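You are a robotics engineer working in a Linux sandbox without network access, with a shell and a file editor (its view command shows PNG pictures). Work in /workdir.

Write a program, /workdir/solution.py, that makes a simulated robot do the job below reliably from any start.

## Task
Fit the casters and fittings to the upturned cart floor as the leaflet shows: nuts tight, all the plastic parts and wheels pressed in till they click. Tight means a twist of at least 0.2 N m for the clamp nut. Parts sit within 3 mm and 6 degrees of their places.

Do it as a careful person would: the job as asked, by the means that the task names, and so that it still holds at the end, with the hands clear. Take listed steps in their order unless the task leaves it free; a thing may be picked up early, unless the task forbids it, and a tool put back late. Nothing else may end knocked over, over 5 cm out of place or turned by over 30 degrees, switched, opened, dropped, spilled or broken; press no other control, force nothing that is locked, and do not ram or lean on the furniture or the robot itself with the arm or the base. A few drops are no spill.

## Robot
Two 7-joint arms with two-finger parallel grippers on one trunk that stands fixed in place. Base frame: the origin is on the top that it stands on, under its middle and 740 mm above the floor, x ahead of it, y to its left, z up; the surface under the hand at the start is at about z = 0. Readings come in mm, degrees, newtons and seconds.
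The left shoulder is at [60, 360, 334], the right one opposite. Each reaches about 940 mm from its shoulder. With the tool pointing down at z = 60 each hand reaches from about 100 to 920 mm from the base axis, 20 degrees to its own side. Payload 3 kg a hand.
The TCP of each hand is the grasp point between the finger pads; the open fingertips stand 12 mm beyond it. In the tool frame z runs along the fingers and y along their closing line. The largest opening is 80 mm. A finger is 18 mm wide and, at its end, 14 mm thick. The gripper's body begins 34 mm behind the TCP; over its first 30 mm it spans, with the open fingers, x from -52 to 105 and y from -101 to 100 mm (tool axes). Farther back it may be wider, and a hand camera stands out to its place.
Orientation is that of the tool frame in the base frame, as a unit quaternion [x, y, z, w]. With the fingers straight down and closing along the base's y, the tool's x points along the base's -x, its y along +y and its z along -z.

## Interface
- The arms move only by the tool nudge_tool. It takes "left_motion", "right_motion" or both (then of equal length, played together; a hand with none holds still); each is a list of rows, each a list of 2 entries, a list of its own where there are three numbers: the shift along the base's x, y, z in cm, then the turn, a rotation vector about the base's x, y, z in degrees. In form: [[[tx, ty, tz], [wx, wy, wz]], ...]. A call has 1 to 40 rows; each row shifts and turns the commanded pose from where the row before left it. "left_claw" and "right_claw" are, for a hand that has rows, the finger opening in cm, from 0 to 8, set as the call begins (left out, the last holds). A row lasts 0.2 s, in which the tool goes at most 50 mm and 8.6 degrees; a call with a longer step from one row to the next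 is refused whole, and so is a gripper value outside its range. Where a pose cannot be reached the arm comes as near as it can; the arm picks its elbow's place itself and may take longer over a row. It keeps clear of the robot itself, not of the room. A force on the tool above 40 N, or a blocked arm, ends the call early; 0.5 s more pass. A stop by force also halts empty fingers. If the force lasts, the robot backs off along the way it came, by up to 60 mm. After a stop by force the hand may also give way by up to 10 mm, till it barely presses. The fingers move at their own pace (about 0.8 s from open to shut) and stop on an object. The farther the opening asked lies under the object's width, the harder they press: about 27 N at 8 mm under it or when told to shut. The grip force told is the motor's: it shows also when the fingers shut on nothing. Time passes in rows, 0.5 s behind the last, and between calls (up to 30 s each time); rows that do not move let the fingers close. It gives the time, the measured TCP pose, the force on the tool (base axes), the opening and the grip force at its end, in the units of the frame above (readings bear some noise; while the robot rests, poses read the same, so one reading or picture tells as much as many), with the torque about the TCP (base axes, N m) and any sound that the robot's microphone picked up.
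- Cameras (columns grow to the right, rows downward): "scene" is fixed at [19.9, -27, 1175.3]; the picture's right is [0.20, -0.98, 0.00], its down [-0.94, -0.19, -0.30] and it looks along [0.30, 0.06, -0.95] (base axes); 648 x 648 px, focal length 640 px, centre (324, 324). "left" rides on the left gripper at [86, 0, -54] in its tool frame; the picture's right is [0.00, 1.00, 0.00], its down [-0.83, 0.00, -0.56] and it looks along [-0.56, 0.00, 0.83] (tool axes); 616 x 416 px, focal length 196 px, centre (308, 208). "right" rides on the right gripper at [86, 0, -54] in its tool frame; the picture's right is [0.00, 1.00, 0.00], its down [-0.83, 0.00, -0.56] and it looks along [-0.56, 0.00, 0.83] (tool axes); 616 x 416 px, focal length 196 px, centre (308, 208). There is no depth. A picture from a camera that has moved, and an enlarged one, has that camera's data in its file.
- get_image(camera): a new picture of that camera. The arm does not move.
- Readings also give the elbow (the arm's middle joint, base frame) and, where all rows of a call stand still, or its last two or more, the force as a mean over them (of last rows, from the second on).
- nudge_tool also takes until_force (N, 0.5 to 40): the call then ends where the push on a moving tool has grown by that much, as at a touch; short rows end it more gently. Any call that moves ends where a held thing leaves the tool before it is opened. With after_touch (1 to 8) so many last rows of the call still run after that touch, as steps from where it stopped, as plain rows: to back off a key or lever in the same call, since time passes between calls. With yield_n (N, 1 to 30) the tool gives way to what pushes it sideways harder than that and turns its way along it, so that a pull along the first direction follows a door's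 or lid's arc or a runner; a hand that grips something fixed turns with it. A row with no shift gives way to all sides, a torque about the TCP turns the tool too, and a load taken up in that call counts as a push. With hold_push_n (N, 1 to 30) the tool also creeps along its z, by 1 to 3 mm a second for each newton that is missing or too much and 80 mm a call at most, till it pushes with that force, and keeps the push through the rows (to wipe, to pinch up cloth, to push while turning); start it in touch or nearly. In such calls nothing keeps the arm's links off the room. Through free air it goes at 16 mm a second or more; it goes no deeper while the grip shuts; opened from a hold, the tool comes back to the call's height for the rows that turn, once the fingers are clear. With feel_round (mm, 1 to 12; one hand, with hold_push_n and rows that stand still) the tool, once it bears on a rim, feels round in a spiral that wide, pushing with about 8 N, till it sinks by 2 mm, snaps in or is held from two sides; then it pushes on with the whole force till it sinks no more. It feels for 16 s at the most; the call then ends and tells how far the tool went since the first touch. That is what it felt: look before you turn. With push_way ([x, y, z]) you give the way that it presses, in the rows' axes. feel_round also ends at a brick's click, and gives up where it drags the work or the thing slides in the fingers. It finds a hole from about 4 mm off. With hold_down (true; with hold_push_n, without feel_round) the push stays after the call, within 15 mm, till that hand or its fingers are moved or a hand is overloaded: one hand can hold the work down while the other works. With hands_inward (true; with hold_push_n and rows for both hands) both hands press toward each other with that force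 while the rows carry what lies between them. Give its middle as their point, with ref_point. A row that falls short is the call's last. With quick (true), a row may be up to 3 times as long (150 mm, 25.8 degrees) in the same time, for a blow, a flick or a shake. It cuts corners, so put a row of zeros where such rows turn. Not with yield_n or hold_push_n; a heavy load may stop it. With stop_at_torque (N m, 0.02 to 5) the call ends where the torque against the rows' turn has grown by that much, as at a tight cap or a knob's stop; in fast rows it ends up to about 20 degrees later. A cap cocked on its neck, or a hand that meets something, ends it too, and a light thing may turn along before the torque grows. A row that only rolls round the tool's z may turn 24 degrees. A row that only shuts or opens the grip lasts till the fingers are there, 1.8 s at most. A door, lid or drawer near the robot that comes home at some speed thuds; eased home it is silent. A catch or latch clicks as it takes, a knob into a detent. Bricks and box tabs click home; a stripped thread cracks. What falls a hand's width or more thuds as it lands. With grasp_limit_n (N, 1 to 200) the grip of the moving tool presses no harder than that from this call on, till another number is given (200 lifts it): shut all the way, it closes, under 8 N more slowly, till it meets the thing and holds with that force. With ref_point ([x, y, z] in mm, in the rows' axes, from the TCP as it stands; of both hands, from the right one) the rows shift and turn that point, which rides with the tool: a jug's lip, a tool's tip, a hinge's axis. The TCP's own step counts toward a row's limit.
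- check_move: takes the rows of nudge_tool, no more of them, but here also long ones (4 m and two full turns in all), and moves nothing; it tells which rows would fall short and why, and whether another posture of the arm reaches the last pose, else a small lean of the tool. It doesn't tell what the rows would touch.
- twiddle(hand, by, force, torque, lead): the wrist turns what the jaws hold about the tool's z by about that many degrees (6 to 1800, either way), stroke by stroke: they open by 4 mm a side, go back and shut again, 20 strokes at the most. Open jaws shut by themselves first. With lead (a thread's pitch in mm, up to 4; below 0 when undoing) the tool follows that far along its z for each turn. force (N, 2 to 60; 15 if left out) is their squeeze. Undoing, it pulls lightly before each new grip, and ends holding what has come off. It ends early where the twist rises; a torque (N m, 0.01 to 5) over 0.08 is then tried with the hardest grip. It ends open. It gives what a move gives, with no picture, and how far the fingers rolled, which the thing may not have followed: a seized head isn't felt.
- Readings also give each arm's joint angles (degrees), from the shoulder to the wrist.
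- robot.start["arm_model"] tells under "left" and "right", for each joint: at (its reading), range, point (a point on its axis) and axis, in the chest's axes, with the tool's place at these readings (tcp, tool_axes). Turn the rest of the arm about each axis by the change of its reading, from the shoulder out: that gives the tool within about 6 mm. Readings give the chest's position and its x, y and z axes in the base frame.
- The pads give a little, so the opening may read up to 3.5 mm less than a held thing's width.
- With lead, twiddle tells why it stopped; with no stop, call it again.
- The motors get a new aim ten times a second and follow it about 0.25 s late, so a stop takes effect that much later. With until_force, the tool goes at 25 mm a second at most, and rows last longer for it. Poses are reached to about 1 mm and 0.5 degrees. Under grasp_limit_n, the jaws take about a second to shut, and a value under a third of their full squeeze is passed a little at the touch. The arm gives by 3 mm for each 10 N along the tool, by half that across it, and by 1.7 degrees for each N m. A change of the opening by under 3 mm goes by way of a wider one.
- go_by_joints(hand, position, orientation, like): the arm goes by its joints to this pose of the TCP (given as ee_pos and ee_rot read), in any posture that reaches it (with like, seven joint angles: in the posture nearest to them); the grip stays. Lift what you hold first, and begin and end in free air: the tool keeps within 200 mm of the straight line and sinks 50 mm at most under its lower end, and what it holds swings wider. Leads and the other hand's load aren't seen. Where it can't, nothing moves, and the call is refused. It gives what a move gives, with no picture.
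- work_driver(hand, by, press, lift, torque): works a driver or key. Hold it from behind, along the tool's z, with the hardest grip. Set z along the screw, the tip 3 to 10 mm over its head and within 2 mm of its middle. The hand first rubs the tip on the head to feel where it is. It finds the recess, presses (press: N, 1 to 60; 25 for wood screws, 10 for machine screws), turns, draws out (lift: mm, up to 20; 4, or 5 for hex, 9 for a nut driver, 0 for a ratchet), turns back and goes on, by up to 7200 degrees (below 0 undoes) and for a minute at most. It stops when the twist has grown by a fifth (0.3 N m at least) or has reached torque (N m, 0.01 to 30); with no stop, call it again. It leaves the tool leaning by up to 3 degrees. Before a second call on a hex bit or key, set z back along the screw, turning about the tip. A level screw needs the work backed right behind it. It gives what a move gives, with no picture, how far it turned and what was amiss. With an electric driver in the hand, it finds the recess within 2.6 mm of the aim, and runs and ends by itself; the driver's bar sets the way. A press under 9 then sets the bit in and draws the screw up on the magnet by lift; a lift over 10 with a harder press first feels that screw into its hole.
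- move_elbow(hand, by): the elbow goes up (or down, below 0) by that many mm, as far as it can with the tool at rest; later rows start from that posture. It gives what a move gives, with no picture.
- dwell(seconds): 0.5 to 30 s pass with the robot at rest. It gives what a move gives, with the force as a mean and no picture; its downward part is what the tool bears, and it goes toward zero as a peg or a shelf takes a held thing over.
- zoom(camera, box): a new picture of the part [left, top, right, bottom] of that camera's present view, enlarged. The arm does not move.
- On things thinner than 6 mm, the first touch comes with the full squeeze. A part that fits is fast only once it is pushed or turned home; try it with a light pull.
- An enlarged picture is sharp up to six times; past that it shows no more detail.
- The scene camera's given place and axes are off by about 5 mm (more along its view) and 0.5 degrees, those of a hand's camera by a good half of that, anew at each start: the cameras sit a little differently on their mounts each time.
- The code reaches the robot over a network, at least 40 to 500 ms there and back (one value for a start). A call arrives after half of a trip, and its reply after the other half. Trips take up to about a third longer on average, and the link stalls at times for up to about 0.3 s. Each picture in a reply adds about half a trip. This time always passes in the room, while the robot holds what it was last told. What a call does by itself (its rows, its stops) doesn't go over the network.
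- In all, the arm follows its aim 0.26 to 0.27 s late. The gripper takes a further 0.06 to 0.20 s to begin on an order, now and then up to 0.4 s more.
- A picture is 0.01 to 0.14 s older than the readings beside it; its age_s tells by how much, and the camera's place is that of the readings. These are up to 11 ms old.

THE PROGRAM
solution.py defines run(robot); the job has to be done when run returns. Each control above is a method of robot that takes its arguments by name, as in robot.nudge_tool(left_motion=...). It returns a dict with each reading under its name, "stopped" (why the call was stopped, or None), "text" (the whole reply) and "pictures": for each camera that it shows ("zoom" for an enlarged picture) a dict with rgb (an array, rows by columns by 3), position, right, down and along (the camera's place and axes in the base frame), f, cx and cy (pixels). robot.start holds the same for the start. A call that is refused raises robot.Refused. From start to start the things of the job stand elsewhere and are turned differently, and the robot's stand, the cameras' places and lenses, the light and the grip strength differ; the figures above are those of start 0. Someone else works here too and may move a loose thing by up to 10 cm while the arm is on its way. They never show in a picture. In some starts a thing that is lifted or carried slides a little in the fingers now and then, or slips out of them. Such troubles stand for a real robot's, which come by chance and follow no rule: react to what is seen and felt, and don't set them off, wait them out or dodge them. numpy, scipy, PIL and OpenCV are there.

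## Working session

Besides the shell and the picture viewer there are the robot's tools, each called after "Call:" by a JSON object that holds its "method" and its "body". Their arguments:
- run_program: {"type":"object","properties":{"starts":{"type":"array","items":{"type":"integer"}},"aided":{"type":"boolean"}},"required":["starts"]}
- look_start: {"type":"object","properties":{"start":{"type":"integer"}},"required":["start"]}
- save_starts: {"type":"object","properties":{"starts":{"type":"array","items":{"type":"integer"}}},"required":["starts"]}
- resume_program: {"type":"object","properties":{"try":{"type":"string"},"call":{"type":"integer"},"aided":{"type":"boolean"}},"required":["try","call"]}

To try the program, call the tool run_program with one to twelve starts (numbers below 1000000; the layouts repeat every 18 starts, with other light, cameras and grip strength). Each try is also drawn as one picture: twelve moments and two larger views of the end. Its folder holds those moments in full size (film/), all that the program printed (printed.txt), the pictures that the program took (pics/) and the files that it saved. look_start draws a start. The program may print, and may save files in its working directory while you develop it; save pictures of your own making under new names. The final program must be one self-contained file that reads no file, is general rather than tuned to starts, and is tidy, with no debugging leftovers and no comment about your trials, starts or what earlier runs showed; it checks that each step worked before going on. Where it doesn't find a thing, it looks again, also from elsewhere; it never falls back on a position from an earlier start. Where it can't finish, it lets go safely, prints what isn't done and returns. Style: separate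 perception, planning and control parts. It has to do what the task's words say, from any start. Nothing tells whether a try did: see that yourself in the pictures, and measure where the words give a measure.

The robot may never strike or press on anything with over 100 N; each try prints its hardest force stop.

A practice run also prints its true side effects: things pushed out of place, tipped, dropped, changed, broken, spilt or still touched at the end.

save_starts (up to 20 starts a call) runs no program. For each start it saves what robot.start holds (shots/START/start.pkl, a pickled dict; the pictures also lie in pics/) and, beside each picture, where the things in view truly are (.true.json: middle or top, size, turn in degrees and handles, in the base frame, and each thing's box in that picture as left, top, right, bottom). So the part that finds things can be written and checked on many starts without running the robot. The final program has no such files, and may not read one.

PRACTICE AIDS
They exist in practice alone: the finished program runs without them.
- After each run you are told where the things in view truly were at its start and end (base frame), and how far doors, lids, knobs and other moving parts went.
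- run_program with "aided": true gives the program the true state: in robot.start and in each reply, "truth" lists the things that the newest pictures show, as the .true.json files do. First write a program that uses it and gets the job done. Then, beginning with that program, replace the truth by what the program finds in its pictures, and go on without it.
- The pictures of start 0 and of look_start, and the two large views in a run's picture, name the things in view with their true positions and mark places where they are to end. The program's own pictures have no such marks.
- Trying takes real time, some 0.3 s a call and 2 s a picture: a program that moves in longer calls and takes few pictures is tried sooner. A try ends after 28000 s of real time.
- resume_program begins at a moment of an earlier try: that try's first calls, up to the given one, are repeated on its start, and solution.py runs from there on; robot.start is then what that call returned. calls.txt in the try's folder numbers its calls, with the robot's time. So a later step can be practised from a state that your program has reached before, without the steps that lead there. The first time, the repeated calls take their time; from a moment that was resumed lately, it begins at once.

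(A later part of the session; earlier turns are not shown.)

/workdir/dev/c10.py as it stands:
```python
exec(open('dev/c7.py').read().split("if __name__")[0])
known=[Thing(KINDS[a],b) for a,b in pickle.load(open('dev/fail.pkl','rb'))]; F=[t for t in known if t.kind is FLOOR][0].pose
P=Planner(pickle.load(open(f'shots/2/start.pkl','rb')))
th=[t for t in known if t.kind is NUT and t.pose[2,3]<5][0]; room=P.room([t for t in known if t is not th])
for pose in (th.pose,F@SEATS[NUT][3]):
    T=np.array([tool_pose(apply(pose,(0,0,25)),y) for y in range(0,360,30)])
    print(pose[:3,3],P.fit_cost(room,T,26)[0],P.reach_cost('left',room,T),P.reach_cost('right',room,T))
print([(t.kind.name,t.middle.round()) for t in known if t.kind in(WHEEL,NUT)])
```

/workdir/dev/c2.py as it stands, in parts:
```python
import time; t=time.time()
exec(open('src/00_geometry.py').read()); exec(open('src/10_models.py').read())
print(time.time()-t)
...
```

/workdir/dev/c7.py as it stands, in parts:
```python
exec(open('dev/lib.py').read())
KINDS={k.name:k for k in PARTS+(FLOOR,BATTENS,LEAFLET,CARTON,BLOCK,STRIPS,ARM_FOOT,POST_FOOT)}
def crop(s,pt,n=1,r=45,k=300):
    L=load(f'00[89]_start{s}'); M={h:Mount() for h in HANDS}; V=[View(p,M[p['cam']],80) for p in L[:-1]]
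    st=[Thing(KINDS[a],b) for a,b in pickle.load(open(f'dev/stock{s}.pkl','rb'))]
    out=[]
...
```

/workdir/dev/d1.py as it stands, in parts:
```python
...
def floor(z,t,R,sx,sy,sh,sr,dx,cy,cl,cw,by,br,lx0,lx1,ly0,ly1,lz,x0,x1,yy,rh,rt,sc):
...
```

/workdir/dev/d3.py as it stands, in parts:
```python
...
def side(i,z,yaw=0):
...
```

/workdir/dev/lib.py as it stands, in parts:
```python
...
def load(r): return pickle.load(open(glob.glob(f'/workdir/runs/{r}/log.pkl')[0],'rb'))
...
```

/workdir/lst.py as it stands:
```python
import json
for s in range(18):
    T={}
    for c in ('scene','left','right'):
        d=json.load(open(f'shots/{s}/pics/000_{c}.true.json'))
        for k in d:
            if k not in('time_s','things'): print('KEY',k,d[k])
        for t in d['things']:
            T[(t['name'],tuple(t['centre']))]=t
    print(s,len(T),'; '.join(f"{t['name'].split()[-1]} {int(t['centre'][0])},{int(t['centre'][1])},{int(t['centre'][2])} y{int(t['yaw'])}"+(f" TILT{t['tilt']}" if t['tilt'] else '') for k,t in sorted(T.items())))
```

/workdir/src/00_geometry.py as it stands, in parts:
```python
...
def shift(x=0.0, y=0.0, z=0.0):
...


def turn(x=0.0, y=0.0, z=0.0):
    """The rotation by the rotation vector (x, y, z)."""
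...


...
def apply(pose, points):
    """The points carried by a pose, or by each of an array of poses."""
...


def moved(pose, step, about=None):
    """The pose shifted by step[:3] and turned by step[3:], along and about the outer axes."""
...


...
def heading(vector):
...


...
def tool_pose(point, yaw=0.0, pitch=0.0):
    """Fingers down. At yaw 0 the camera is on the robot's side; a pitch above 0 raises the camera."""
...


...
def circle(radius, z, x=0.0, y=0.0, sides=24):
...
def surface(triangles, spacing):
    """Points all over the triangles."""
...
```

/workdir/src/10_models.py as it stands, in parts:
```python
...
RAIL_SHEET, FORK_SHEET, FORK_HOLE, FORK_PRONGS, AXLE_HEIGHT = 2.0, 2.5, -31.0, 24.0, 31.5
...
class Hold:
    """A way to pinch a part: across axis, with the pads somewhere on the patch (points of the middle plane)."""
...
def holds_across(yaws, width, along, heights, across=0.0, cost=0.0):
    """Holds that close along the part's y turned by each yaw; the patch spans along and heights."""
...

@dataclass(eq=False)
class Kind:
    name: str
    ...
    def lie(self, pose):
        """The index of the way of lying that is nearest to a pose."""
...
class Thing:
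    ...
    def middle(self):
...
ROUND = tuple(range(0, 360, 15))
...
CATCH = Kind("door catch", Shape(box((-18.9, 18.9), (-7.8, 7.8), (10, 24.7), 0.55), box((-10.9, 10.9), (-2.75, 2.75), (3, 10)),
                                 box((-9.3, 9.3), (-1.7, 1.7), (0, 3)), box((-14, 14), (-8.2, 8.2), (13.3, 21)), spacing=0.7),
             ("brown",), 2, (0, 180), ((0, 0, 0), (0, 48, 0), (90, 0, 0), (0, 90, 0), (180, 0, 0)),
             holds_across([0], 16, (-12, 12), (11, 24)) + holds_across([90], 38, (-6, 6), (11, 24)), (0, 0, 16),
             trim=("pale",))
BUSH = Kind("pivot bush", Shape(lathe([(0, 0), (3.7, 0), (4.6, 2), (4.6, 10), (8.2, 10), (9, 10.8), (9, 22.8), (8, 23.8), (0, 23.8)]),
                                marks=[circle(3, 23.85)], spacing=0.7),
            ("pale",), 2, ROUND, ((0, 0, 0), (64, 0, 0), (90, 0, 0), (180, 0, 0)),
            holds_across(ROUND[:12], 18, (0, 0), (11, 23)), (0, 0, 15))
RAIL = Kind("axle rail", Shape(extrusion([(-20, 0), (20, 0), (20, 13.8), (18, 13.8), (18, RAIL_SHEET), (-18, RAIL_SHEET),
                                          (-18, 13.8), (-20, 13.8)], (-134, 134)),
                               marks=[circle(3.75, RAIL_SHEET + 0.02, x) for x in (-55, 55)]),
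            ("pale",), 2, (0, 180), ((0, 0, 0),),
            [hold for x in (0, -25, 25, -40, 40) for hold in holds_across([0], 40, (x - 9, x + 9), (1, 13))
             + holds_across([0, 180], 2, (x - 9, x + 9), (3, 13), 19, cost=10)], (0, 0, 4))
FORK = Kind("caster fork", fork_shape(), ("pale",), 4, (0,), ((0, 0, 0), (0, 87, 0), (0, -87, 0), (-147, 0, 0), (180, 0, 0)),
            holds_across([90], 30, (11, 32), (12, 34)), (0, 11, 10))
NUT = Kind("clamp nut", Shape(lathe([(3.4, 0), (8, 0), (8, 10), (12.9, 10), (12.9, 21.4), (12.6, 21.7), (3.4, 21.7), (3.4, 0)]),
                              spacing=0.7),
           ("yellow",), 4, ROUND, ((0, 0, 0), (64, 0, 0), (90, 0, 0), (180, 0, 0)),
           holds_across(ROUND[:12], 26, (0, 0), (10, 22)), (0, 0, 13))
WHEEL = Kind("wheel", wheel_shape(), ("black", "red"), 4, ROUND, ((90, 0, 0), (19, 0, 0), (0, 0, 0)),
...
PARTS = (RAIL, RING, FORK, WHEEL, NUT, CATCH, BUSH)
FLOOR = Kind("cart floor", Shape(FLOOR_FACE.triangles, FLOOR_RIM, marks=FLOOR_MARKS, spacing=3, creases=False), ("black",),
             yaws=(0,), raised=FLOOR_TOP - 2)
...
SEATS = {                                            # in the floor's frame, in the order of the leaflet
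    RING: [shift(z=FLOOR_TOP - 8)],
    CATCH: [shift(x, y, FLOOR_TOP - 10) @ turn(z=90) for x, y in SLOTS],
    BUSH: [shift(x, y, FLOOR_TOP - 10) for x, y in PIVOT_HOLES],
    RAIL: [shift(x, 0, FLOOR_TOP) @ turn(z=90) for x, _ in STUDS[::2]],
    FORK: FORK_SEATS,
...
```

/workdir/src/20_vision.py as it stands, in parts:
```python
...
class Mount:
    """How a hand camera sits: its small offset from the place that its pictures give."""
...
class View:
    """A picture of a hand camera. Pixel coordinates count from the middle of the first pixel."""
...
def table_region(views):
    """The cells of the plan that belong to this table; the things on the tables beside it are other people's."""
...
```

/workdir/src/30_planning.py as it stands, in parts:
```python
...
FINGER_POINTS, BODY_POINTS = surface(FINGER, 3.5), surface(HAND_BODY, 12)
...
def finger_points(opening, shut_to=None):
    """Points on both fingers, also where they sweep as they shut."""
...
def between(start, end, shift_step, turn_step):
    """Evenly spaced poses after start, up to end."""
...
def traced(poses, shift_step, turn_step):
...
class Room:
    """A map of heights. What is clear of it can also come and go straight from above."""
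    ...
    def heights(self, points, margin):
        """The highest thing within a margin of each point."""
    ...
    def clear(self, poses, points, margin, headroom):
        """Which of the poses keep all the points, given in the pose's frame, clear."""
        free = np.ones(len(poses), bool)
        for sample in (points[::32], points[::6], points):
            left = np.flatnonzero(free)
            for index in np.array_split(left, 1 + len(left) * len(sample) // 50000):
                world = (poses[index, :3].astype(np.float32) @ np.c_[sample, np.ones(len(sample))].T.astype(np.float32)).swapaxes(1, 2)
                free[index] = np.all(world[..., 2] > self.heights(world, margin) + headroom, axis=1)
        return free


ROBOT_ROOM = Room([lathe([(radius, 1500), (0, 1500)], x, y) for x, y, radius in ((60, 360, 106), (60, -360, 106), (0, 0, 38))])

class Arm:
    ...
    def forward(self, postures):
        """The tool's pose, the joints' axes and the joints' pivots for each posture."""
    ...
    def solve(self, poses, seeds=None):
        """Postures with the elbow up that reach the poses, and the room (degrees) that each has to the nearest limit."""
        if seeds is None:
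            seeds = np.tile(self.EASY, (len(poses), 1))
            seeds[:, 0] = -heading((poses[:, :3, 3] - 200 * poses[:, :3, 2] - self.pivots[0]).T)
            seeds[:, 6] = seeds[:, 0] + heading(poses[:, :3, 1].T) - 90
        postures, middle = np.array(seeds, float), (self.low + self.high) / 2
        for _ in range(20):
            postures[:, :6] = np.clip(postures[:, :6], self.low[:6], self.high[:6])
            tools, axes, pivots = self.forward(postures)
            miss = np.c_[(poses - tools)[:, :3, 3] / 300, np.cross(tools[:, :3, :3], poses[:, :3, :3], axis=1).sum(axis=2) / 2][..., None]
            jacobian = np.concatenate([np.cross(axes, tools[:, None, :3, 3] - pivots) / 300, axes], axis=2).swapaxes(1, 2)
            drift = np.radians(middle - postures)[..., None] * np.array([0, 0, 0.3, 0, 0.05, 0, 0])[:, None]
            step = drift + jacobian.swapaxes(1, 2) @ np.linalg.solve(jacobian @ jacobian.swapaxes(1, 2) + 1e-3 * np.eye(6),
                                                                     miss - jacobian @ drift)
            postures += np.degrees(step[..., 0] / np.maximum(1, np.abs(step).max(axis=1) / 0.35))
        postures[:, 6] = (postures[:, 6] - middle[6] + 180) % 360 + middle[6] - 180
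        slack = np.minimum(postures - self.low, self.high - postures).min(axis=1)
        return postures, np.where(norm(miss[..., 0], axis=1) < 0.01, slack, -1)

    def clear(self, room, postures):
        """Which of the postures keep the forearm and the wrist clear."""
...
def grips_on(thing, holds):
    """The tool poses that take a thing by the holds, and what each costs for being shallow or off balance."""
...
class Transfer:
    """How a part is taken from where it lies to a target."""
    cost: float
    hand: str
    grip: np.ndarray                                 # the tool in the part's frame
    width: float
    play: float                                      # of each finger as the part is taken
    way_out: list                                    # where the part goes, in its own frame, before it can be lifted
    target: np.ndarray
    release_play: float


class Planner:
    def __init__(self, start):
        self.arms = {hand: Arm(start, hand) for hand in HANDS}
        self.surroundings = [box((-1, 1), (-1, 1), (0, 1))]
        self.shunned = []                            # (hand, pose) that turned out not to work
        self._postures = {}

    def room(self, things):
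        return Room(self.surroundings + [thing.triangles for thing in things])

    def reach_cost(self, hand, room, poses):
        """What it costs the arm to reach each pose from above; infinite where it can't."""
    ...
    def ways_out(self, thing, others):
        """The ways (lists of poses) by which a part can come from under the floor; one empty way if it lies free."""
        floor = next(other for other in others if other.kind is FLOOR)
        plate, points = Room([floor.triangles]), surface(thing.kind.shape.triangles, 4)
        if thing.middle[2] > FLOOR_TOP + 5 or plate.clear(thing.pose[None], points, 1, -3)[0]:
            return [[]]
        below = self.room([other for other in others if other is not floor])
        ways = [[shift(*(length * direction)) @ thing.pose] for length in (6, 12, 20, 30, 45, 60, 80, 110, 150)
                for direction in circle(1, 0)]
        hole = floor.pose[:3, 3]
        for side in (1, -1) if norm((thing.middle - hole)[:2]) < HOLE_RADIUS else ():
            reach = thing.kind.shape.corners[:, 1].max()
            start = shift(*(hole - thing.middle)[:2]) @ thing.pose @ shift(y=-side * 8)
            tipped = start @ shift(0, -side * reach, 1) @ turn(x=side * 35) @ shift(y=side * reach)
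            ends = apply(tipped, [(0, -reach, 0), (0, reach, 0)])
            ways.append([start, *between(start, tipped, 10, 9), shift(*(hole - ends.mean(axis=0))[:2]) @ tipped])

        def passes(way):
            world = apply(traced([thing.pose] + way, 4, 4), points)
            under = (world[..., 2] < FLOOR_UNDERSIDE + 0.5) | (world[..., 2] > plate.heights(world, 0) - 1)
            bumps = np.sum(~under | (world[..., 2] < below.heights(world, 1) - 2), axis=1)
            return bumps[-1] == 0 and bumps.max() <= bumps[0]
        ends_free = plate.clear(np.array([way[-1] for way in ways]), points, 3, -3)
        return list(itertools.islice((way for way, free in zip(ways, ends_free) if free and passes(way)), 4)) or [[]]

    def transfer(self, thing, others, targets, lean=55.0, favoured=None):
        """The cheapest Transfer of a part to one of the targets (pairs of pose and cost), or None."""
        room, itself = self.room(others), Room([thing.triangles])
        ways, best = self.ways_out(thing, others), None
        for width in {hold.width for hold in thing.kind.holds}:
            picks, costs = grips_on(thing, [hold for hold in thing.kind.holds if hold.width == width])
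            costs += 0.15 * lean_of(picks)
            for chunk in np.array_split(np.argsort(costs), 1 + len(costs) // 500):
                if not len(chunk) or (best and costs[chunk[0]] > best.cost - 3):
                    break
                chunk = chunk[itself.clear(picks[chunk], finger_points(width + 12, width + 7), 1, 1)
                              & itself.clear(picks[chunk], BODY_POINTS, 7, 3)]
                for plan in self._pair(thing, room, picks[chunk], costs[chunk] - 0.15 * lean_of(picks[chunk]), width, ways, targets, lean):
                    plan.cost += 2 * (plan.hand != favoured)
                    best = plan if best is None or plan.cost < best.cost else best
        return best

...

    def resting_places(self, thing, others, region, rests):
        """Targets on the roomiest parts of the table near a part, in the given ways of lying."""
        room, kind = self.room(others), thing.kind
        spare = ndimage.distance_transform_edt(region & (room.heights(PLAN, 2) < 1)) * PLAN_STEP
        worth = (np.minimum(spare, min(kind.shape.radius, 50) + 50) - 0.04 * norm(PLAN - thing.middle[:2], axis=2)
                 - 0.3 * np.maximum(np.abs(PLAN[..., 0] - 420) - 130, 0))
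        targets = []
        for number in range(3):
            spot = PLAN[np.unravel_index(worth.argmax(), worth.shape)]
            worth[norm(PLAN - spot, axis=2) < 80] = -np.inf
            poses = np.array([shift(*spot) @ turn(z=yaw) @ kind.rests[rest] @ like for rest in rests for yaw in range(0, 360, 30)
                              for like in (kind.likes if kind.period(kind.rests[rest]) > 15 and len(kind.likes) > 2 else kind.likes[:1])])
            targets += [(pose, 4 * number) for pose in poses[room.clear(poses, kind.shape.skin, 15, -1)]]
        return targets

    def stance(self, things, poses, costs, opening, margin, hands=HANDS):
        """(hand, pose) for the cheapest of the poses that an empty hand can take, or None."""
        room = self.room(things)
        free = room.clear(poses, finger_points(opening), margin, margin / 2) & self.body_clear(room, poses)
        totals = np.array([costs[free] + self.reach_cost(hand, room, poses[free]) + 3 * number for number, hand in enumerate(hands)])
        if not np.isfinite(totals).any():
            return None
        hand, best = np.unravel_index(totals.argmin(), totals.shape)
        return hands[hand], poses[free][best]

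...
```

```bash
cd /workdir && cat >> dev/c10.py <<'E'
T=np.array([tool_pose(apply(th.pose,(0,0,25)),y) for y in range(0,360,90)]); a=P.arms['right']; q,s=a.solve(T); print(np.c_[q,s].round(),a.clear(room,q)); 
tools,_,pv=a.forward(q); pts=np.concatenate([np.linspace(pv[:, 3], pv[:, 5], 5, axis=1), apply(tools, [(0, 0, -207)])], axis=1); print(pts[0],room.heights(pts,75)[0])
print(ARM_FOOT.shape.corners.max(0), ARM_FOOT.shape.corners.min(0))
E
python dev/c10.py | tail -12
```

```text
[('wheel', array([ 237., -315.,   25.])), ('wheel', array([ 141., -150.,   25.])), ('wheel', array([ 353., -206.,   25.])), ('wheel', array([216.,  50.,  25.])), ('clamp nut', array([502.,  41.,  32.])), ('clamp nut', array([502., 151.,  32.])), ('clamp nut', array([290., 306.,  11.])), ('clamp nut', array([352., 151.,  32.]))]
[[ -59. -113.   80.   85.  114.   97.   39.   -1.]
 [ -64.  -78.  116.   83.   74.   67.  -51.   -1.]
 [ -59. -113.   80.   85.  114.   97. -141.   -1.]
 [ -64.  -78.  116.   83.   74.   67.  129.   -1.]] [False False False False]
[[-21.01 -64.04 222.98]
 [ 41.43  11.65 227.01]
 [103.87  87.33 231.03]
 [166.3  163.02 235.05]
 [228.74 238.7  239.07]
 [296.68 294.61 239.11]] [300.  300.    0.    0.   30.8  30.8]
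[ 72.  97. 300.] [-150.  -97.    0.]
```

```bash
cd /workdir && python - <<'E'
s=open('src/30_planning.py').read()
old=s[s.index("            seeds[:, 0] = -heading"):s.index("        postures, middle = ")]
s=s.replace(old,'''            bearing = heading((poses[:, :3, 3] - 200 * poses[:, :3, 2] - self.pivots[0]).T)
            seeds[:, 0] = bearing * np.sign(self.axes[0, 2])
            seeds[:, 6] = (heading(poses[:, :3, 1].T) - 90 - bearing) * np.sign(self.axes[6, 2])
''')
s=s.replace('''        for sample in (points[::32], points[::6], points):
            left = np.flatnonzero(free)
            for index in np.array_split(left, 1 + len(left) * len(sample) // 50000):
                world = (poses[index, :3].astype(np.float32) @ np.c_[sample, np.ones(len(sample))].T.astype(np.float32)).swapaxes(1, 2)
''','''        poses, points = poses[:, :3].astype(np.float32), np.c_[points, np.ones(len(points))].astype(np.float32)
        for sample in (points[::32], points[::6], points):
            left = np.flatnonzero(free)
            for index in np.array_split(left, 1 + len(left) * len(sample) // 50000):
                world = (poses[index] @ sample.T).swapaxes(1, 2)
''')
s=s.replace('''                 - 0.3 * np.maximum(np.abs(PLAN[..., 0] - 420) - 130, 0))''','''                 - 0.5 * np.maximum(np.abs(PLAN[..., 0] - 460) - 100, 0))''')
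open('src/30_planning.py','w').write(s)
E
export OMP_NUM_THREADS=1 OPENBLAS_NUM_THREADS=1; (timeout 570 python dev/c9.py 0 1 2 3 4 5 6 7 8 & timeout 570 python dev/c9.py 9 10 11 12 13 14 15 16 17 ; wait) 2>&1 | sort -n
```

```text
0 ring r15 | catch r5 l10 | bush r18 l17 | rail l33(-269/0>-90/0 w2 p6,4 z35 o0) l34(84/20>-90/20 w2 p6,6 z34 o0) | [aside fork 29 L0 w0] | fork l17 l44(-12/20>-90/20 w30 p6,6 z61 o0) r31(-255/-35>90/-35 w30 p6,6 z55 o0) l24 | nut r6 l6 r10 r28 | wheel l7 r7 r14 l8 22s
1 ring r14 | catch r5 r9 | bush r16 FAIL@[ 165. -347.]L0 | rail l26 l28 | fork r7 r10 r14 l22 | nut l6 r6 r11 l7 | [aside wheel 27 L0 w0] | wheel l7 l8 r11 r15 27s
2 ring r15 | catch r10 l15 | bush r17 l21 | rail l30 l34(-108/30>-90/30 w2 p6,6 z35 o0) | fork r8 r7 r14 r14 | nut r6 l6 r7 l12 | wheel l7 r7 l19 l20 30s
3 ring r15 | [aside catch 3 L0 w0] | catch r5 r5 | bush l42(-202/-10>-30/53 w18 p4,6 z43 o0) FAIL@[ 188. -211.]L2 | rail l37(89/0>-90/0 w2 p6,4 z35 o0) l32(12/20>-90/20 w2 p6,6 z34 o0) | fork l6 r8 r7 FAIL@[182. 362.]L0 | [aside nut 11 L0 w0] | nut l6 l6 r9 l7 | [aside wheel 26 L0 w0] | wheel r6 r7 r13 r15 32s
4 [aside nut 14 L0 w0] | ring l15 | catch l10 r52(-23/50>-180/50 w38 p6,6 z34 o0) | bush r15 l36(-180/-30>-240/-30 w18 p6,4 z44 o0) | rail r26 r26 | fork r9 r6 l13 r19 | [aside nut 19 L0 w0] | nut l5 l7 r9 l7 | wheel r6 l7 r11 r33(52/30>-270/-0 w21 p6,6 z74 o0) 28s
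5 ring r14 | catch l11 r16 | bush r22 r27 | rail l32(-270/0>-90/0 w2 p6,4 z35 o0) r20 | fork r7 r7 l23 l20 | [aside nut 39 L0 w0] | [aside nut 14 L0 w0] | [aside nut 14 L0 w0] | nut l6 r7 r8 FAIL@[ 360. -436.]L0 | wheel r6 l7 r9 l10 52s
6 ring r14 | [aside catch 4 L0 w0] | catch r5 r7 | bush r28 l30 | rail l26 r21 | fork r8 r8 l20 l35(55/50>-270/50 w30 p6,6 z47 o0) | nut r5 l6 l10 r12 | wheel r6 l7 l14 l7 30s
7 ring r15 | [aside catch 3 L0 w0] | catch r5 r5 | bush r16 l17 | rail l27 r29 | fork l22 r7 r22 l24 | nut l6 l6 r10 l10 | wheel l7 r9 r11 l14 29s
8 ring r15 | catch r27 FAIL@[ 281. -295.]L2 | bush r15 l36(-165/-30>-240/-30 w18 p6,4 z44 o0) | rail r32(-270/0>-270/0 w2 p6,4 z35 o0) r29 | fork r8 r8 l20 FAIL@[130. 225.]L0 | nut r5 r6 l7 l9 | [aside wheel 21 L0 w0] | wheel l7 l8 l21 l7 33s
9 [aside wheel 3 L0 w0] | ring r15 | catch r12 r44(63/50>-180/50 w38 p6,6 z35 o0) | bush r16 FAIL@[ 519. -362.]L3 | rail l26 r28 | fork r7 r7 r8 l37(-251/50>90/50 w30 p6,6 z47 o0) | nut l6 l6 r7 l9 | wheel l6 r6 r13 l7 34s
10 ring r15 | catch r5 r11 | bush r18 FAIL@[562. -51.]L3 | rail l31(-96/0>-90/0 w2 p6,4 z35 o0) r29 | fork r10 l16 r13 l25 | [aside nut 11 L0 w0] | nut r6 l6 l13 r7 | wheel l7 l7 r16 l7 29s
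11 ring l15 | catch r10 l22 | bush r28 l29 | rail r26 r34(-176/20>90/20 w2 p6,6 z34 o0) | fork r6 r8 r16 FAIL@[180. 260.]L0 | [aside nut 14 L0 w0] | [aside nut 18 L0 w0] | nut r5 r7 l7 r14 | wheel r7 l7 l8 l17 38s
12 ring r15 | [aside catch 6 L0 w0] | catch r9 l10 | bush l18 l36(-180/-30>-150/-30 w18 p6,4 z44 o0) | rail r26 r26 | fork r7 r9 l11 r27 | nut r5 l7 l7 r17 | wheel r6 l7 l7 l27 27s
13 ring r15 | catch r11 r19 | bush r20 FAIL@[ 344. -241.]L3 | rail l26 r28 | fork r7 r7 l22 r20 | nut r5 l6 l13 l8 | wheel l7 r9 l26 l20 31s
14 [aside fork 7 L0 w0] | ring r15 | catch r7 FAIL@[ 283. -216.]L2 | bush r21 l16 | rail l32(-88/0>-90/0 w2 p6,4 z35 o1) r22 | fork l18 r19 r19 l28 | nut r5 r5 r9 l8 | wheel r6 l7 r8 l9 35s
15 [aside nut 42 L0 w1] | ring r14 | catch l22 FAIL@[ 277. -480.]L2 | bush r18 r30(-120/40>30/40 w18 p6,6 z44 o0) | rail l27 r26 | fork r7 l7 r11 FAIL@[246. 382.]L0 | nut r5 r6 l7 r25 | wheel r6 r6 l8 r26 28s
16 ring r14 | catch l8 l6 | bush r15 l16 | rail r27 l19 | fork r7 r7 r7 r16 | nut r5 r5 r7 l7 | wheel l7 l8 r17 l27 26s
17 [aside wheel 4 L0 w0] | ring r14 | catch r10 FAIL@[ 463. -399.]L2 | [aside bush 14 L1 w0] | bush r15 r27 | rail l26 l24 | fork r6 r6 l7 r19 | nut r5 l7 l7 l7 | wheel l6 r10 r20 r36(-12/60>-270/-0 w21 p6,6 z74 o0) 41s
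```

```bash
cd /workdir
python - <<'E'
s=open('src/10_models.py').read()
s=s.replace("holds_across([90], 30, (11, 32), (12, 34)), (0, 11, 10))","""holds_across([90], 30, (11, 32), (12, 34))
            + [hold for x in (-15, 12) for hold in holds_across([0], 31, (x, x + 3), (16, 34), FORK_PRONGS, cost=25)], (0, 11, 10))""")
open('src/10_models.py','w').write(s)
E
cat > dev/c10.py <<'E'
exec(open('dev/c7.py').read().split("if __name__")[0])
def diag(s,kind,pt):
    known=[Thing(KINDS[a],b) for a,b in pickle.load(open(f'dev/stock{s}.pkl','rb'))]
    P=Planner(pickle.load(open(f'shots/{s}/start.pkl','rb')))
    th=min((t for t in known if t.kind is kind),key=lambda t:norm(t.middle[:2]-pt)); others=[t for t in known if t is not th]; room=P.room(others); it=Room([th.triangles])
    print(s,kind.name,th.middle,'L',kind.lie(th.pose),'near',[(t.kind.name.split()[-1],(t.middle-th.middle)[:2].round().tolist()) for t in others if t.kind in PARTS and norm(t.middle-th.middle)<130])
    for w in {h.width for h in kind.holds}:
        g,c=grips_on(th,[h for h in kind.holds if h.width==w]); p=np.round(np.degrees(np.arctan2(g[:,2,0],-g[:,2,2])))
        a=it.clear(g,finger_points(w+12,w+7),1,1)&it.clear(g,BODY_POINTS,7,3); b=a&room.clear(g,finger_points(w+4,w),1,1.2); c1=b&room.clear(g,BODY_POINTS,7,4); d=c1&ROBOT_ROOM.clear(g,BODY_POINTS,0,0)
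        e=d.copy(); e[d]=np.isfinite(np.minimum(P.reach_cost('left',room,g[d]),P.reach_cost('right',room,g[d])))
        print('  w',w,'; '.join(f"{q:.0f}:"+','.join(str((m&(p==q)).sum()) for m in (a,b,c1,d,e)) for q in np.unique(p) if q in(-35,-30,0,40,50,60,70)))
for a in ((1,BUSH,(165,-347)),(3,BUSH,(188,-211)),(17,BUSH,(0,0)),(3,FORK,(182,362)),(8,FORK,(130,225)),(11,FORK,(180,260)),(15,FORK,(246,382)),(8,CATCH,(281,-295)),(17,CATCH,(463,-399))): diag(*a)
E
export OMP_NUM_THREADS=1 OPENBLAS_NUM_THREADS=1; python dev/c10.py
```

```text
1 pivot bush [ 164.97 -347.32   11.9 ] L 0 near [('wheel', [107.0, -46.0]), ('wheel', [3.0, 79.0])]
  w 18 -35:624,301,2,0,0; -30:840,415,11,0,0; 0:864,480,0,0,0; 40:1152,557,0,0,0; 50:1128,560,32,0,0; 60:216,108,0,0,0; 70:0,0,0,0,0
3 pivot bush [ 188.27 -211.49    9.  ] L 2 near [('nut', [8.0, 58.0])]
  w 18 -35:10,10,2,0,0; -30:38,36,29,0,0; -0:40,40,40,0,0; 40:36,34,24,0,0; 50:38,36,11,0,0; 60:0,0,0,0,0; 70:0,0,0,0,0
17 pivot bush [ 333.96 -470.16    9.  ] L 2 near [('wheel', [-56.0, -90.0]), ('nut', [36.0, 124.0])]
  w 18 -35:10,10,0,0,0; -30:38,36,6,6,6; 0:40,40,40,40,0; 40:36,34,23,23,23; 50:38,36,2,2,0; 60:0,0,0,0,0; 70:0,0,0,0,0
3 caster fork [181.73 362.27  19.9 ] L 0 near [('fork', [74.0, 1.0])]
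  w 30 -35:104,104,0,0,0; -30:110,110,0,0,0; 0:148,148,0,0,0; 40:102,102,0,0,0; 50:106,106,0,0,0; 60:73,73,0,0,0; 70:6,6,0,0,0
  w 31 -35:0,0,0,0,0; -30:0,0,0,0,0; 0:0,0,0,0,0; 40:7,7,2,0,0; 50:3,3,0,0,0; 60:4,4,0,0,0; 70:0,0,0,0,0
8 caster fork [130.42 225.07  19.9 ] L 0 near []
  w 30 -35:104,104,41,0,0; -30:110,110,32,0,0; 0:148,148,0,0,0; 40:102,102,48,0,0; 50:106,106,53,0,0; 60:73,73,30,0,0; 70:6,6,0,0,0
  w 31 -35:0,0,0,0,0; -30:0,0,0,0,0; 0:0,0,0,0,0; 40:6,6,3,0,0; 50:4,4,2,2,2; 60:3,3,0,0,0; 70:0,0,0,0,0
11 caster fork [180.13 260.32  19.9 ] L 0 near []
  w 30 -35:104,104,0,0,0; -30:110,110,0,0,0; 0:148,148,0,0,0; 40:102,102,0,0,0; 50:106,106,0,0,0; 60:73,73,0,0,0; 70:6,6,0,0,0
  w 31 -35:0,0,0,0,0; -30:2,2,1,1,1; 0:0,0,0,0,0; 40:5,5,3,1,1; 50:0,0,0,0,0; 60:2,2,1,1,1; 70:0,0,0,0,0
15 caster fork [245.51 381.81  19.9 ] L 0 near []
  w 30 -35:104,104,104,0,0; -30:110,110,110,0,0; 0:148,148,148,0,0; 40:102,102,102,0,0; 50:106,106,106,0,0; 60:73,73,70,0,0; 70:6,6,3,0,0
  w 31 -35:0,0,0,0,0; -30:0,0,0,0,0; 0:0,0,0,0,0; 40:6,6,2,2,1; 50:3,3,1,1,1; 60:4,4,1,1,1; 70:1,1,0,0,0
8 door catch [ 280.74 -295.01    8.2 ] L 2 near [('wheel', [48.0, -28.0]), ('nut', [64.0, 39.0]), ('bush', [-102.0, -22.0])]
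  w 16 
  w 38 -35:18,15,0,0,0; -30:44,28,0,0,0; -0:52,26,26,26,26; 40:36,21,0,0,0; 50:38,13,0,0,0; 60:0,0,0,0,0; 70:0,0,0,0,0
17 door catch [ 462.96 -399.37    8.2 ] L 2 near [('ring', [14.0, 70.0]), ('nut', [104.0, 1.0]), ('nut', [-93.0, 53.0])]
  w 16 
  w 38 -35:18,12,0,0,0; -30:44,21,0,0,0; 0:52,24,24,24,24; 40:36,8,6,6,6; 50:38,5,0,0,0; 60:0,0,0,0,0; 70:0,0,0,0,0
```

```bash
cd /workdir && python - <<'E'
s=open('src/10_models.py').read()
s=s.replace("holds_across([0], 31, (x, x + 3), (16, 34), FORK_PRONGS, cost=25)","holds_across([0], 33, (x, x + 3), (16, 34), FORK_PRONGS, cost=25)")
s=s.replace('''@dataclass(eq=False)
class Kind:''','''def hold_by_ends(length, radius):
    """A hold along the z of a part, good for moving it while it lies on its side."""
    return [Hold(np.concatenate([circle(radius * share, length / 2, sides=12) for share in (0.3, 0.6, 1)]), UP, length, 20)]


@dataclass(eq=False)
class Kind:''')
s=s.replace("holds_across([90], 38, (-6, 6), (11, 24)), (0, 0, 16),\n             trim","holds_across([90], 38, (-6, 6), (11, 24)) + hold_by_ends(25, 4),\n             (0, 0, 16), trim")
s=s.replace("holds_across(ROUND[:12], 18, (0, 0), (11, 23)),","holds_across(ROUND[:12], 18, (0, 0), (11, 23)) + hold_by_ends(24, 3.5),")
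s=s.replace("holds_across(ROUND[:12], 26, (0, 0), (10, 22)),","holds_across(ROUND[:12], 26, (0, 0), (10, 22)) + hold_by_ends(22, 6),")
open('src/10_models.py','w').write(s)
s=open('src/30_planning.py').read()
old=s[s.index("    def resting_places("):s.index("    def stance(")]
s=s.replace(old,'''    def resting_places(self, thing, others, rest, away_from=None):
        """Poses in one way of lying, on the roomiest parts of the table near a part."""
        room, kind = self.room(others), thing.kind
        spare = ndimage.distance_transform_edt(self.region & (room.heights(PLAN, 2) < 1)) * PLAN_STEP
        worth = (np.minimum(spare, 110) - 0.03 * norm(PLAN - thing.middle[:2], axis=2)
                 - 0.3 * np.maximum(np.abs(PLAN[..., 0] - 450) - 130, 0))
        if away_from is not None:
            worth[norm(PLAN - away_from[:2], axis=2) < 250] = -np.inf
        poses = []
        for _ in range(6):
            spot = PLAN[np.unravel_index(worth.argmax(), worth.shape)]
            worth[norm(PLAN - spot, axis=2) < 70] = -np.inf
            period = kind.period(kind.rests[rest])
            poses += [shift(*spot) @ turn(z=yaw) @ kind.rests[rest] for yaw in range(0, period, 45)]
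        return np.array(poses)[room.clear(np.array(poses), kind.shape.skin, 15, -1)]

    @staticmethod
    def set_down_targets(kind, poses):
        """Targets for leaving a part at one of the poses. On its side it may be let go aslant and drop flat."""
        targets = []
        for number, pose in enumerate(poses):
            upright = kind.lie(pose) == 0
            for yaw, slant in itertools.product((0,) if upright else (0, 15, -15), (0,) if upright else (0, 22, -22)):
                aslant = moved(pose @ turn(x=slant), np.r_[0, 0, 0, 0, 0, yaw])
                aslant[2, 3] -= apply(aslant, kind.shape.corners)[:, 2].min()
                targets += [(aslant @ like, 0.3 * number + 0.3 * abs(slant)) for like in kind.likes]
        return targets

    def next_move(self, thing, others, targets, lean, favoured):
        """The Transfer to a target, or else to a stopover from which the target can be reached; None if there is neither."""
        kind, goals = thing.kind, [(targets, lean)]
        plan = self.transfer(thing, others, targets, lean, favoured)
        for rest in (0, 2):
            if plan or kind.lie(thing.pose) < rest - 1 or rest >= len(kind.rests):
                break
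            good = list(itertools.islice((pose for pose in self.resting_places(thing, others, rest)
                                          if any(self.transfer(Thing(kind, pose), others, *goal, first=True) for goal in goals)), 4))
            if good:
                goals.append((self.set_down_targets(kind, good), 75))
                plan = self.transfer(thing, others, *goals[-1], favoured)
        return plan

    def move_aside(self, thing, others, away_from, favoured):
        """A Transfer that takes a part out of the way, or None."""
        for rest in sorted({0, thing.kind.lie(thing.pose)}):
            places = self.resting_places(thing, others, rest, away_from)
            plan = len(places) and self.transfer(thing, others, self.set_down_targets(thing.kind, places), 75, favoured)
            if plan:
                return plan
        return None

    def blockers(self, thing, others, targets, lean):
        """The loose parts that have to go before a part can be moved on."""
        def possible(gone):
            return self.next_move(thing, [other for other in others if other not in gone], targets, lean, None)
        places = thing.middle, targets[0][0][:3, 3]
        distances = {other: min(norm(other.middle - place) for place in places) - other.kind.shape.radius
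                     for other in others if other.kind in PARTS and not other.fitted}
        gone = sorted((other for other in distances if distances[other] < 150), key=distances.get)
        if not possible(gone):
            return []
        for other in gone[::-1]:
            if possible([each for each in gone if each is not other]):
                gone.remove(other)
        return gone

''')
s=s.replace("def transfer(self, thing, others, targets, lean=55.0, favoured=None):","def transfer(self, thing, others, targets, lean, favoured=None, first=False):")
s=s.replace("(best and costs[chunk[0]] > best.cost - 3)","(best and (first or costs[chunk[0]] > best.cost - 3))")
s=s.replace('''        self.surroundings = [box((-1, 1), (-1, 1), (0, 1))]
''','''        self.region = np.ones(PLAN.shape[:2], bool)
        self.surroundings = []
''')
s=s.replace('''        return Room(self.surroundings + [thing.triangles for thing in things])
''','''        key = [(thing.kind, thing.pose.tobytes()) for thing in things]
        if key != self._room[0]:
            self._room = key, Room(self.surroundings + [thing.triangles for thing in things])
        return self._room[1]
''').replace("        self._postures = {}\n","        self._postures, self._room = {}, (None, None)\n")
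s=s.replace('''        below = self.room([other for other in others if other is not floor])
''','''        below = Room([other.triangles for other in others if other is not floor])
''')
s=s.replace("    release_play: float\n","    release_play: float\n")
open('src/30_planning.py','w').write(s)
E
cat > dev/c9.py <<'E'
exec(open('dev/c7.py').read().split("if __name__")[0]); cv2.setNumThreads(1)
def yp(T):
    p=np.degrees(np.arctan2(T[2,0],-T[2,2])); return f"{p:.0f}"
for s in map(int,sys.argv[1:]):
    L=load(f'00[89]_start{s}'); V=[View(p,Mount(),80) for p in L[:-1]]
    known=[Thing(KINDS[a],b) for a,b in pickle.load(open(f'dev/stock{s}.pkl','rb'))]; F=[t for t in known if t.kind is FLOOR][0].pose
    P=Planner(pickle.load(open(f'shots/{s}/start.pkl','rb'))); P.region=table_region(V); t0=time.time(); out=[]
    oth=lambda th:[k for k in known if k is not th]
    def do(th,pl,tag):
        a=th.pose@pl.grip; b=pl.target@pl.grip; l0=th.kind.lie(th.pose); th.pose=pl.target; l=th.kind.lie(th.pose)
        if l: th.pose=min((shift(*th.middle[:2])@turn(z=y)@th.kind.rests[l]@k for y in range(0,360,5) for k in th.kind.likes),key=lambda p:np.abs(p-pl.target)[:3,:3].sum())
        out.append(f"[{tag} {th.kind.name.split()[-1]} {pl.cost:.0f} L{l0}>{l} {yp(a)}>{yp(b)} w{pl.width} o{len(pl.way_out)}]")
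    for th in known:
        if th.kind in PARTS and norm((th.middle-F[:3,3])[:2])<46:
            pl=P.move_aside(th,oth(th),None,None)
            if pl: do(th,pl,'hole')
            else: out.append('[hole stuck]'); th.pose=shift(300,900)
    for kind,seats in SEATS.items():
        for seat in seats:
            T=[(shift(z=d)@F@seat@like,d*.8) for like in kind.likes for d in {RAIL:(0,4,8,12),BUSH:(3,5)}.get(kind,(0,))]; lean=2 if kind is NUT else 56
            for attempt in range(6):
                loose=[k for k in known if k.kind is kind and not k.fitted]
                ok=[p for p in [(P.transfer(th,oth(th),T,lean),th) for th in loose] if p[0]]
                if ok:
                    pl,th=min(ok,key=lambda p:p[0].cost); a=th.pose@pl.grip; b=pl.target@pl.grip
                    if pl.cost>38 or pl.way_out: out.append(f"{kind.name.split()[-1]} {pl.cost:.0f} L{kind.lie(th.pose)} {yp(a)}>{yp(b)} w{pl.width} p{pl.play:.0f} o{len(pl.way_out)}")
                    th.pose=F@seat; th.fitted=True; break
                th=loose[0]; pl=P.next_move(th,oth(th),T,lean,None)
                if pl: do(th,pl,'stop'); continue
                b=P.blockers(th,oth(th),T,lean); pl=b and P.move_aside(b[0],oth(b[0]),th.middle,None)
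                if pl: do(b[0],pl,'block'); continue
                out.append(f'FAIL {kind.name}@{th.middle[:2].round()}L{kind.lie(th.pose)}'); th.pose=F@seat; th.fitted=True; break
    print(s,' '.join(out),f'{time.time()-t0:.0f}s',flush=True)
E
export OMP_NUM_THREADS=1 OPENBLAS_NUM_THREADS=1; (python dev/c6.py 3; timeout 520 python dev/c9.py 1 3 5 8 9 & timeout 520 python dev/c9.py 10 11 13 14 15 17 ; wait) 2>&1 | sort -n
```

```text
1 FAIL pivot bush@[ 165. -347.]L0 45s
3 9 rail 75 66 | ring 78 /11 | fork 61 61 59 57 | wheel 69 65 64 61 /13 | nut 65 63 62 59 | catch 58 40 | bush 74 58L2 /12 61s
3 [stop catch 3 L0>0 0>0 w16 o0] [stop bush 25 L2>2 -0>-0 w24 o0] [stop bush 25 L2>0 -30>60 w18 o0] fork 46 L0 -20>-20 w33 p6 o0 [stop nut 11 L0>0 -20>-20 w26 o0] 71s
5 fork 7 L0 0>0 w30 p6 o1 [stop nut 42 L0>0 60>60 w26 o0] 50s
8 [block wheel 10 L0>0 0>0 w21 o0] [stop catch 37 L2>0 -35>55 w38 o0] fork 51 L0 -10>-10 w33 p6 o0 82s
9 [hole wheel 3 L0>0 0>0 w21 o0] catch 44 L0 50>50 w38 p6 o0 [stop bush 40 L3>2 -30>38 w18 o0] [stop bush 25 L2>0 -30>60 w18 o0] 94s
10 [stop bush 31 L3>2 -20>48 w18 o0] bush 58 L2 50>-40 w18 p4 o0 fork 13 L0 0>0 w30 p4 o1 [stop nut 11 L0>0 -20>-20 w26 o0] 49s
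11 fork 58 L0 50>50 w33 p6 o0 [stop nut 14 L0>0 30>30 w26 o0] [stop nut 18 L0>0 40>40 w26 o0] 91s
13 [stop bush 26 L3>2 40>-28 w18 o0] bush 58 L2 50>-40 w18 p4 o0 59s
14 [hole fork 7 L0>0 0>0 w30 o0] [block wheel 5 L0>0 0>0 w21 o0] [stop catch 14 L2>2 0>0 w38 o0] [stop catch 27 L2>0 -35>55 w38 o0] rail 32 L0 0>0 w2 p6 o1 178s
15 [hole nut 41 L0>0 30>30 w26 o1] [stop catch 27 L2>2 30>30 w38 o0] [stop catch 46 L2>0 -30>60 w38 o0] fork 45 L0 0>0 w33 p6 o0 34s
17 [hole wheel 5 L0>0 -0>0 w21 o0] [stop catch 10 L2>2 0>0 w38 o0] [stop catch 27 L2>0 -35>55 w38 o0] [stop bush 19 L2>2 30>30 w18 o0] [stop bush 25 L2>0 -30>60 w18 o0] 60s
```

```bash
cd /workdir && python - <<'E'
s=open('dev/c10.py').read()
s=s.replace("others=[t for t in known if t is not th]; room","others=[t for t in known if t is not th and (t.kind not in PARTS or not bare)]; room").replace("def diag(s,kind,pt):","def diag(s,kind,pt,bare=True):")
s=s[:s.index("for a in ((1,BUSH")]+'''diag(1,BUSH,(165,-347))
known=[Thing(KINDS[a],b) for a,b in pickle.load(open(f'dev/stock14.pkl','rb'))]; F=[t for t in known if t.kind is FLOOR][0].pose
th=min((t for t in known if t.kind is FORK),key=lambda t:norm(t.middle-F[:3,3])); print(inv(F)@th.pose)
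P=Planner(pickle.load(open(f'shots/14/start.pkl','rb'))); print(P.ways_out(th,[t for t in known if t is not th]))
'''
open('dev/c10.py','w').write(s)
E
python dev/c10.py; python lst.py | sed -n '15p' | grep -o "fork[^;]*"
```

```text
1 pivot bush [ 164.97 -347.32   11.9 ] L 0 near []
  w 24 
  w 18 -35:624,301,89,0,0; -30:840,415,140,0,0; 0:864,480,0,0,0; 40:1152,557,0,0,0; 50:1128,560,201,0,0; 60:216,108,53,0,0; 70:0,0,0,0,0
[[  0.94  -0.35   0.    29.63]
 [  0.35   0.94   0.   -17.05]
 [  0.     0.     1.    -0.  ]
 [  0.     0.     0.     1.  ]]
[[]]
fork 125,170,20 y-166
fork 256,313,20 y-109
fork 260,527,20 y24
fork 457,79,20 y21
```

```bash
cd /workdir && sed -i 's/((60, 360, 106), (60, -360, 106), (0, 0, 38))/((60, 360, 103.5), (60, -360, 103.5), (0, 0, 35.5))/' src/30_planning.py && cat >> dev/c10.py <<'E'
thing=th; floor=[t for t in known if t.kind is FLOOR][0]; plate=Room([floor.triangles]); points=surface(th.kind.shape.triangles,4); hole=F[:3,3]; side=1; reach=45
start = shift(*(hole - thing.middle)[:2]) @ thing.pose @ shift(y=-side * 8)
tipped = start @ shift(0, -side * reach, 1) @ turn(x=side * 35) @ shift(y=side * reach)
ends = apply(tipped, [(0, -reach, 0), (0, reach, 0)])
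way=[start, *between(start, tipped, 10, 9), shift(*(hole - ends.mean(axis=0))[:2]) @ tipped]
print([plate.clear(way[-1][None],points,m,-3) for m in (0,1,2,3,4)], norm(apply(inv(F)@way[-1],points)[:,:2],axis=1).max())
world = apply(traced([thing.pose] + way, 4, 4), points); print(np.sum(~((world[..., 2] < FLOOR_UNDERSIDE + 0.5) | (world[..., 2] > plate.heights(world, 0) - 1)),axis=1), world[...,2].min(axis=1))
print(plate.heights(apply(F,np.c_[np.arange(38,50),np.zeros((12,2))]),0),plate.heights(apply(F,np.c_[np.zeros(12),-np.arange(38,50),np.zeros(12)]),0))
E
python dev/c10.py | tail -5;  python dev/c10.py | head -3
```

```text
 [  0.     0.     0.     1.  ]]
[[]]
[array([ True]), array([ True]), array([ True]), array([False]), array([False])] 41.899486894325584
[0 0 0 0 0 0 0 0 0 0 0 0 0 0 0 0 0 0 0 0 0 0 0 0 0 0] [ 0.    0.    0.    0.    0.    0.    0.    0.    0.   -0.06 -0.11 -0.14 -0.16 -0.16 -0.13 -0.06  0.05  0.21  0.41  0.67  1.    1.    1.    1.    1.    1.  ]
[ 0.  0.  0.  0.  0.  0.  0.  0. 17. 17. 17. 17.] [ 0.  0.  0.  0.  0.  0.  0.  0. 17. 17. 17. 17.]
1 pivot bush [ 164.97 -347.32   11.9 ] L 0 near []
  w 24 
  w 18 -35:624,301,89,0,0; -30:840,415,140,0,0; 0:864,480,0,0,0; 40:1152,557,0,0,0; 50:1128,560,201,0,0; 60:216,108,53,3,3; 70:0,0,0,0,0
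```

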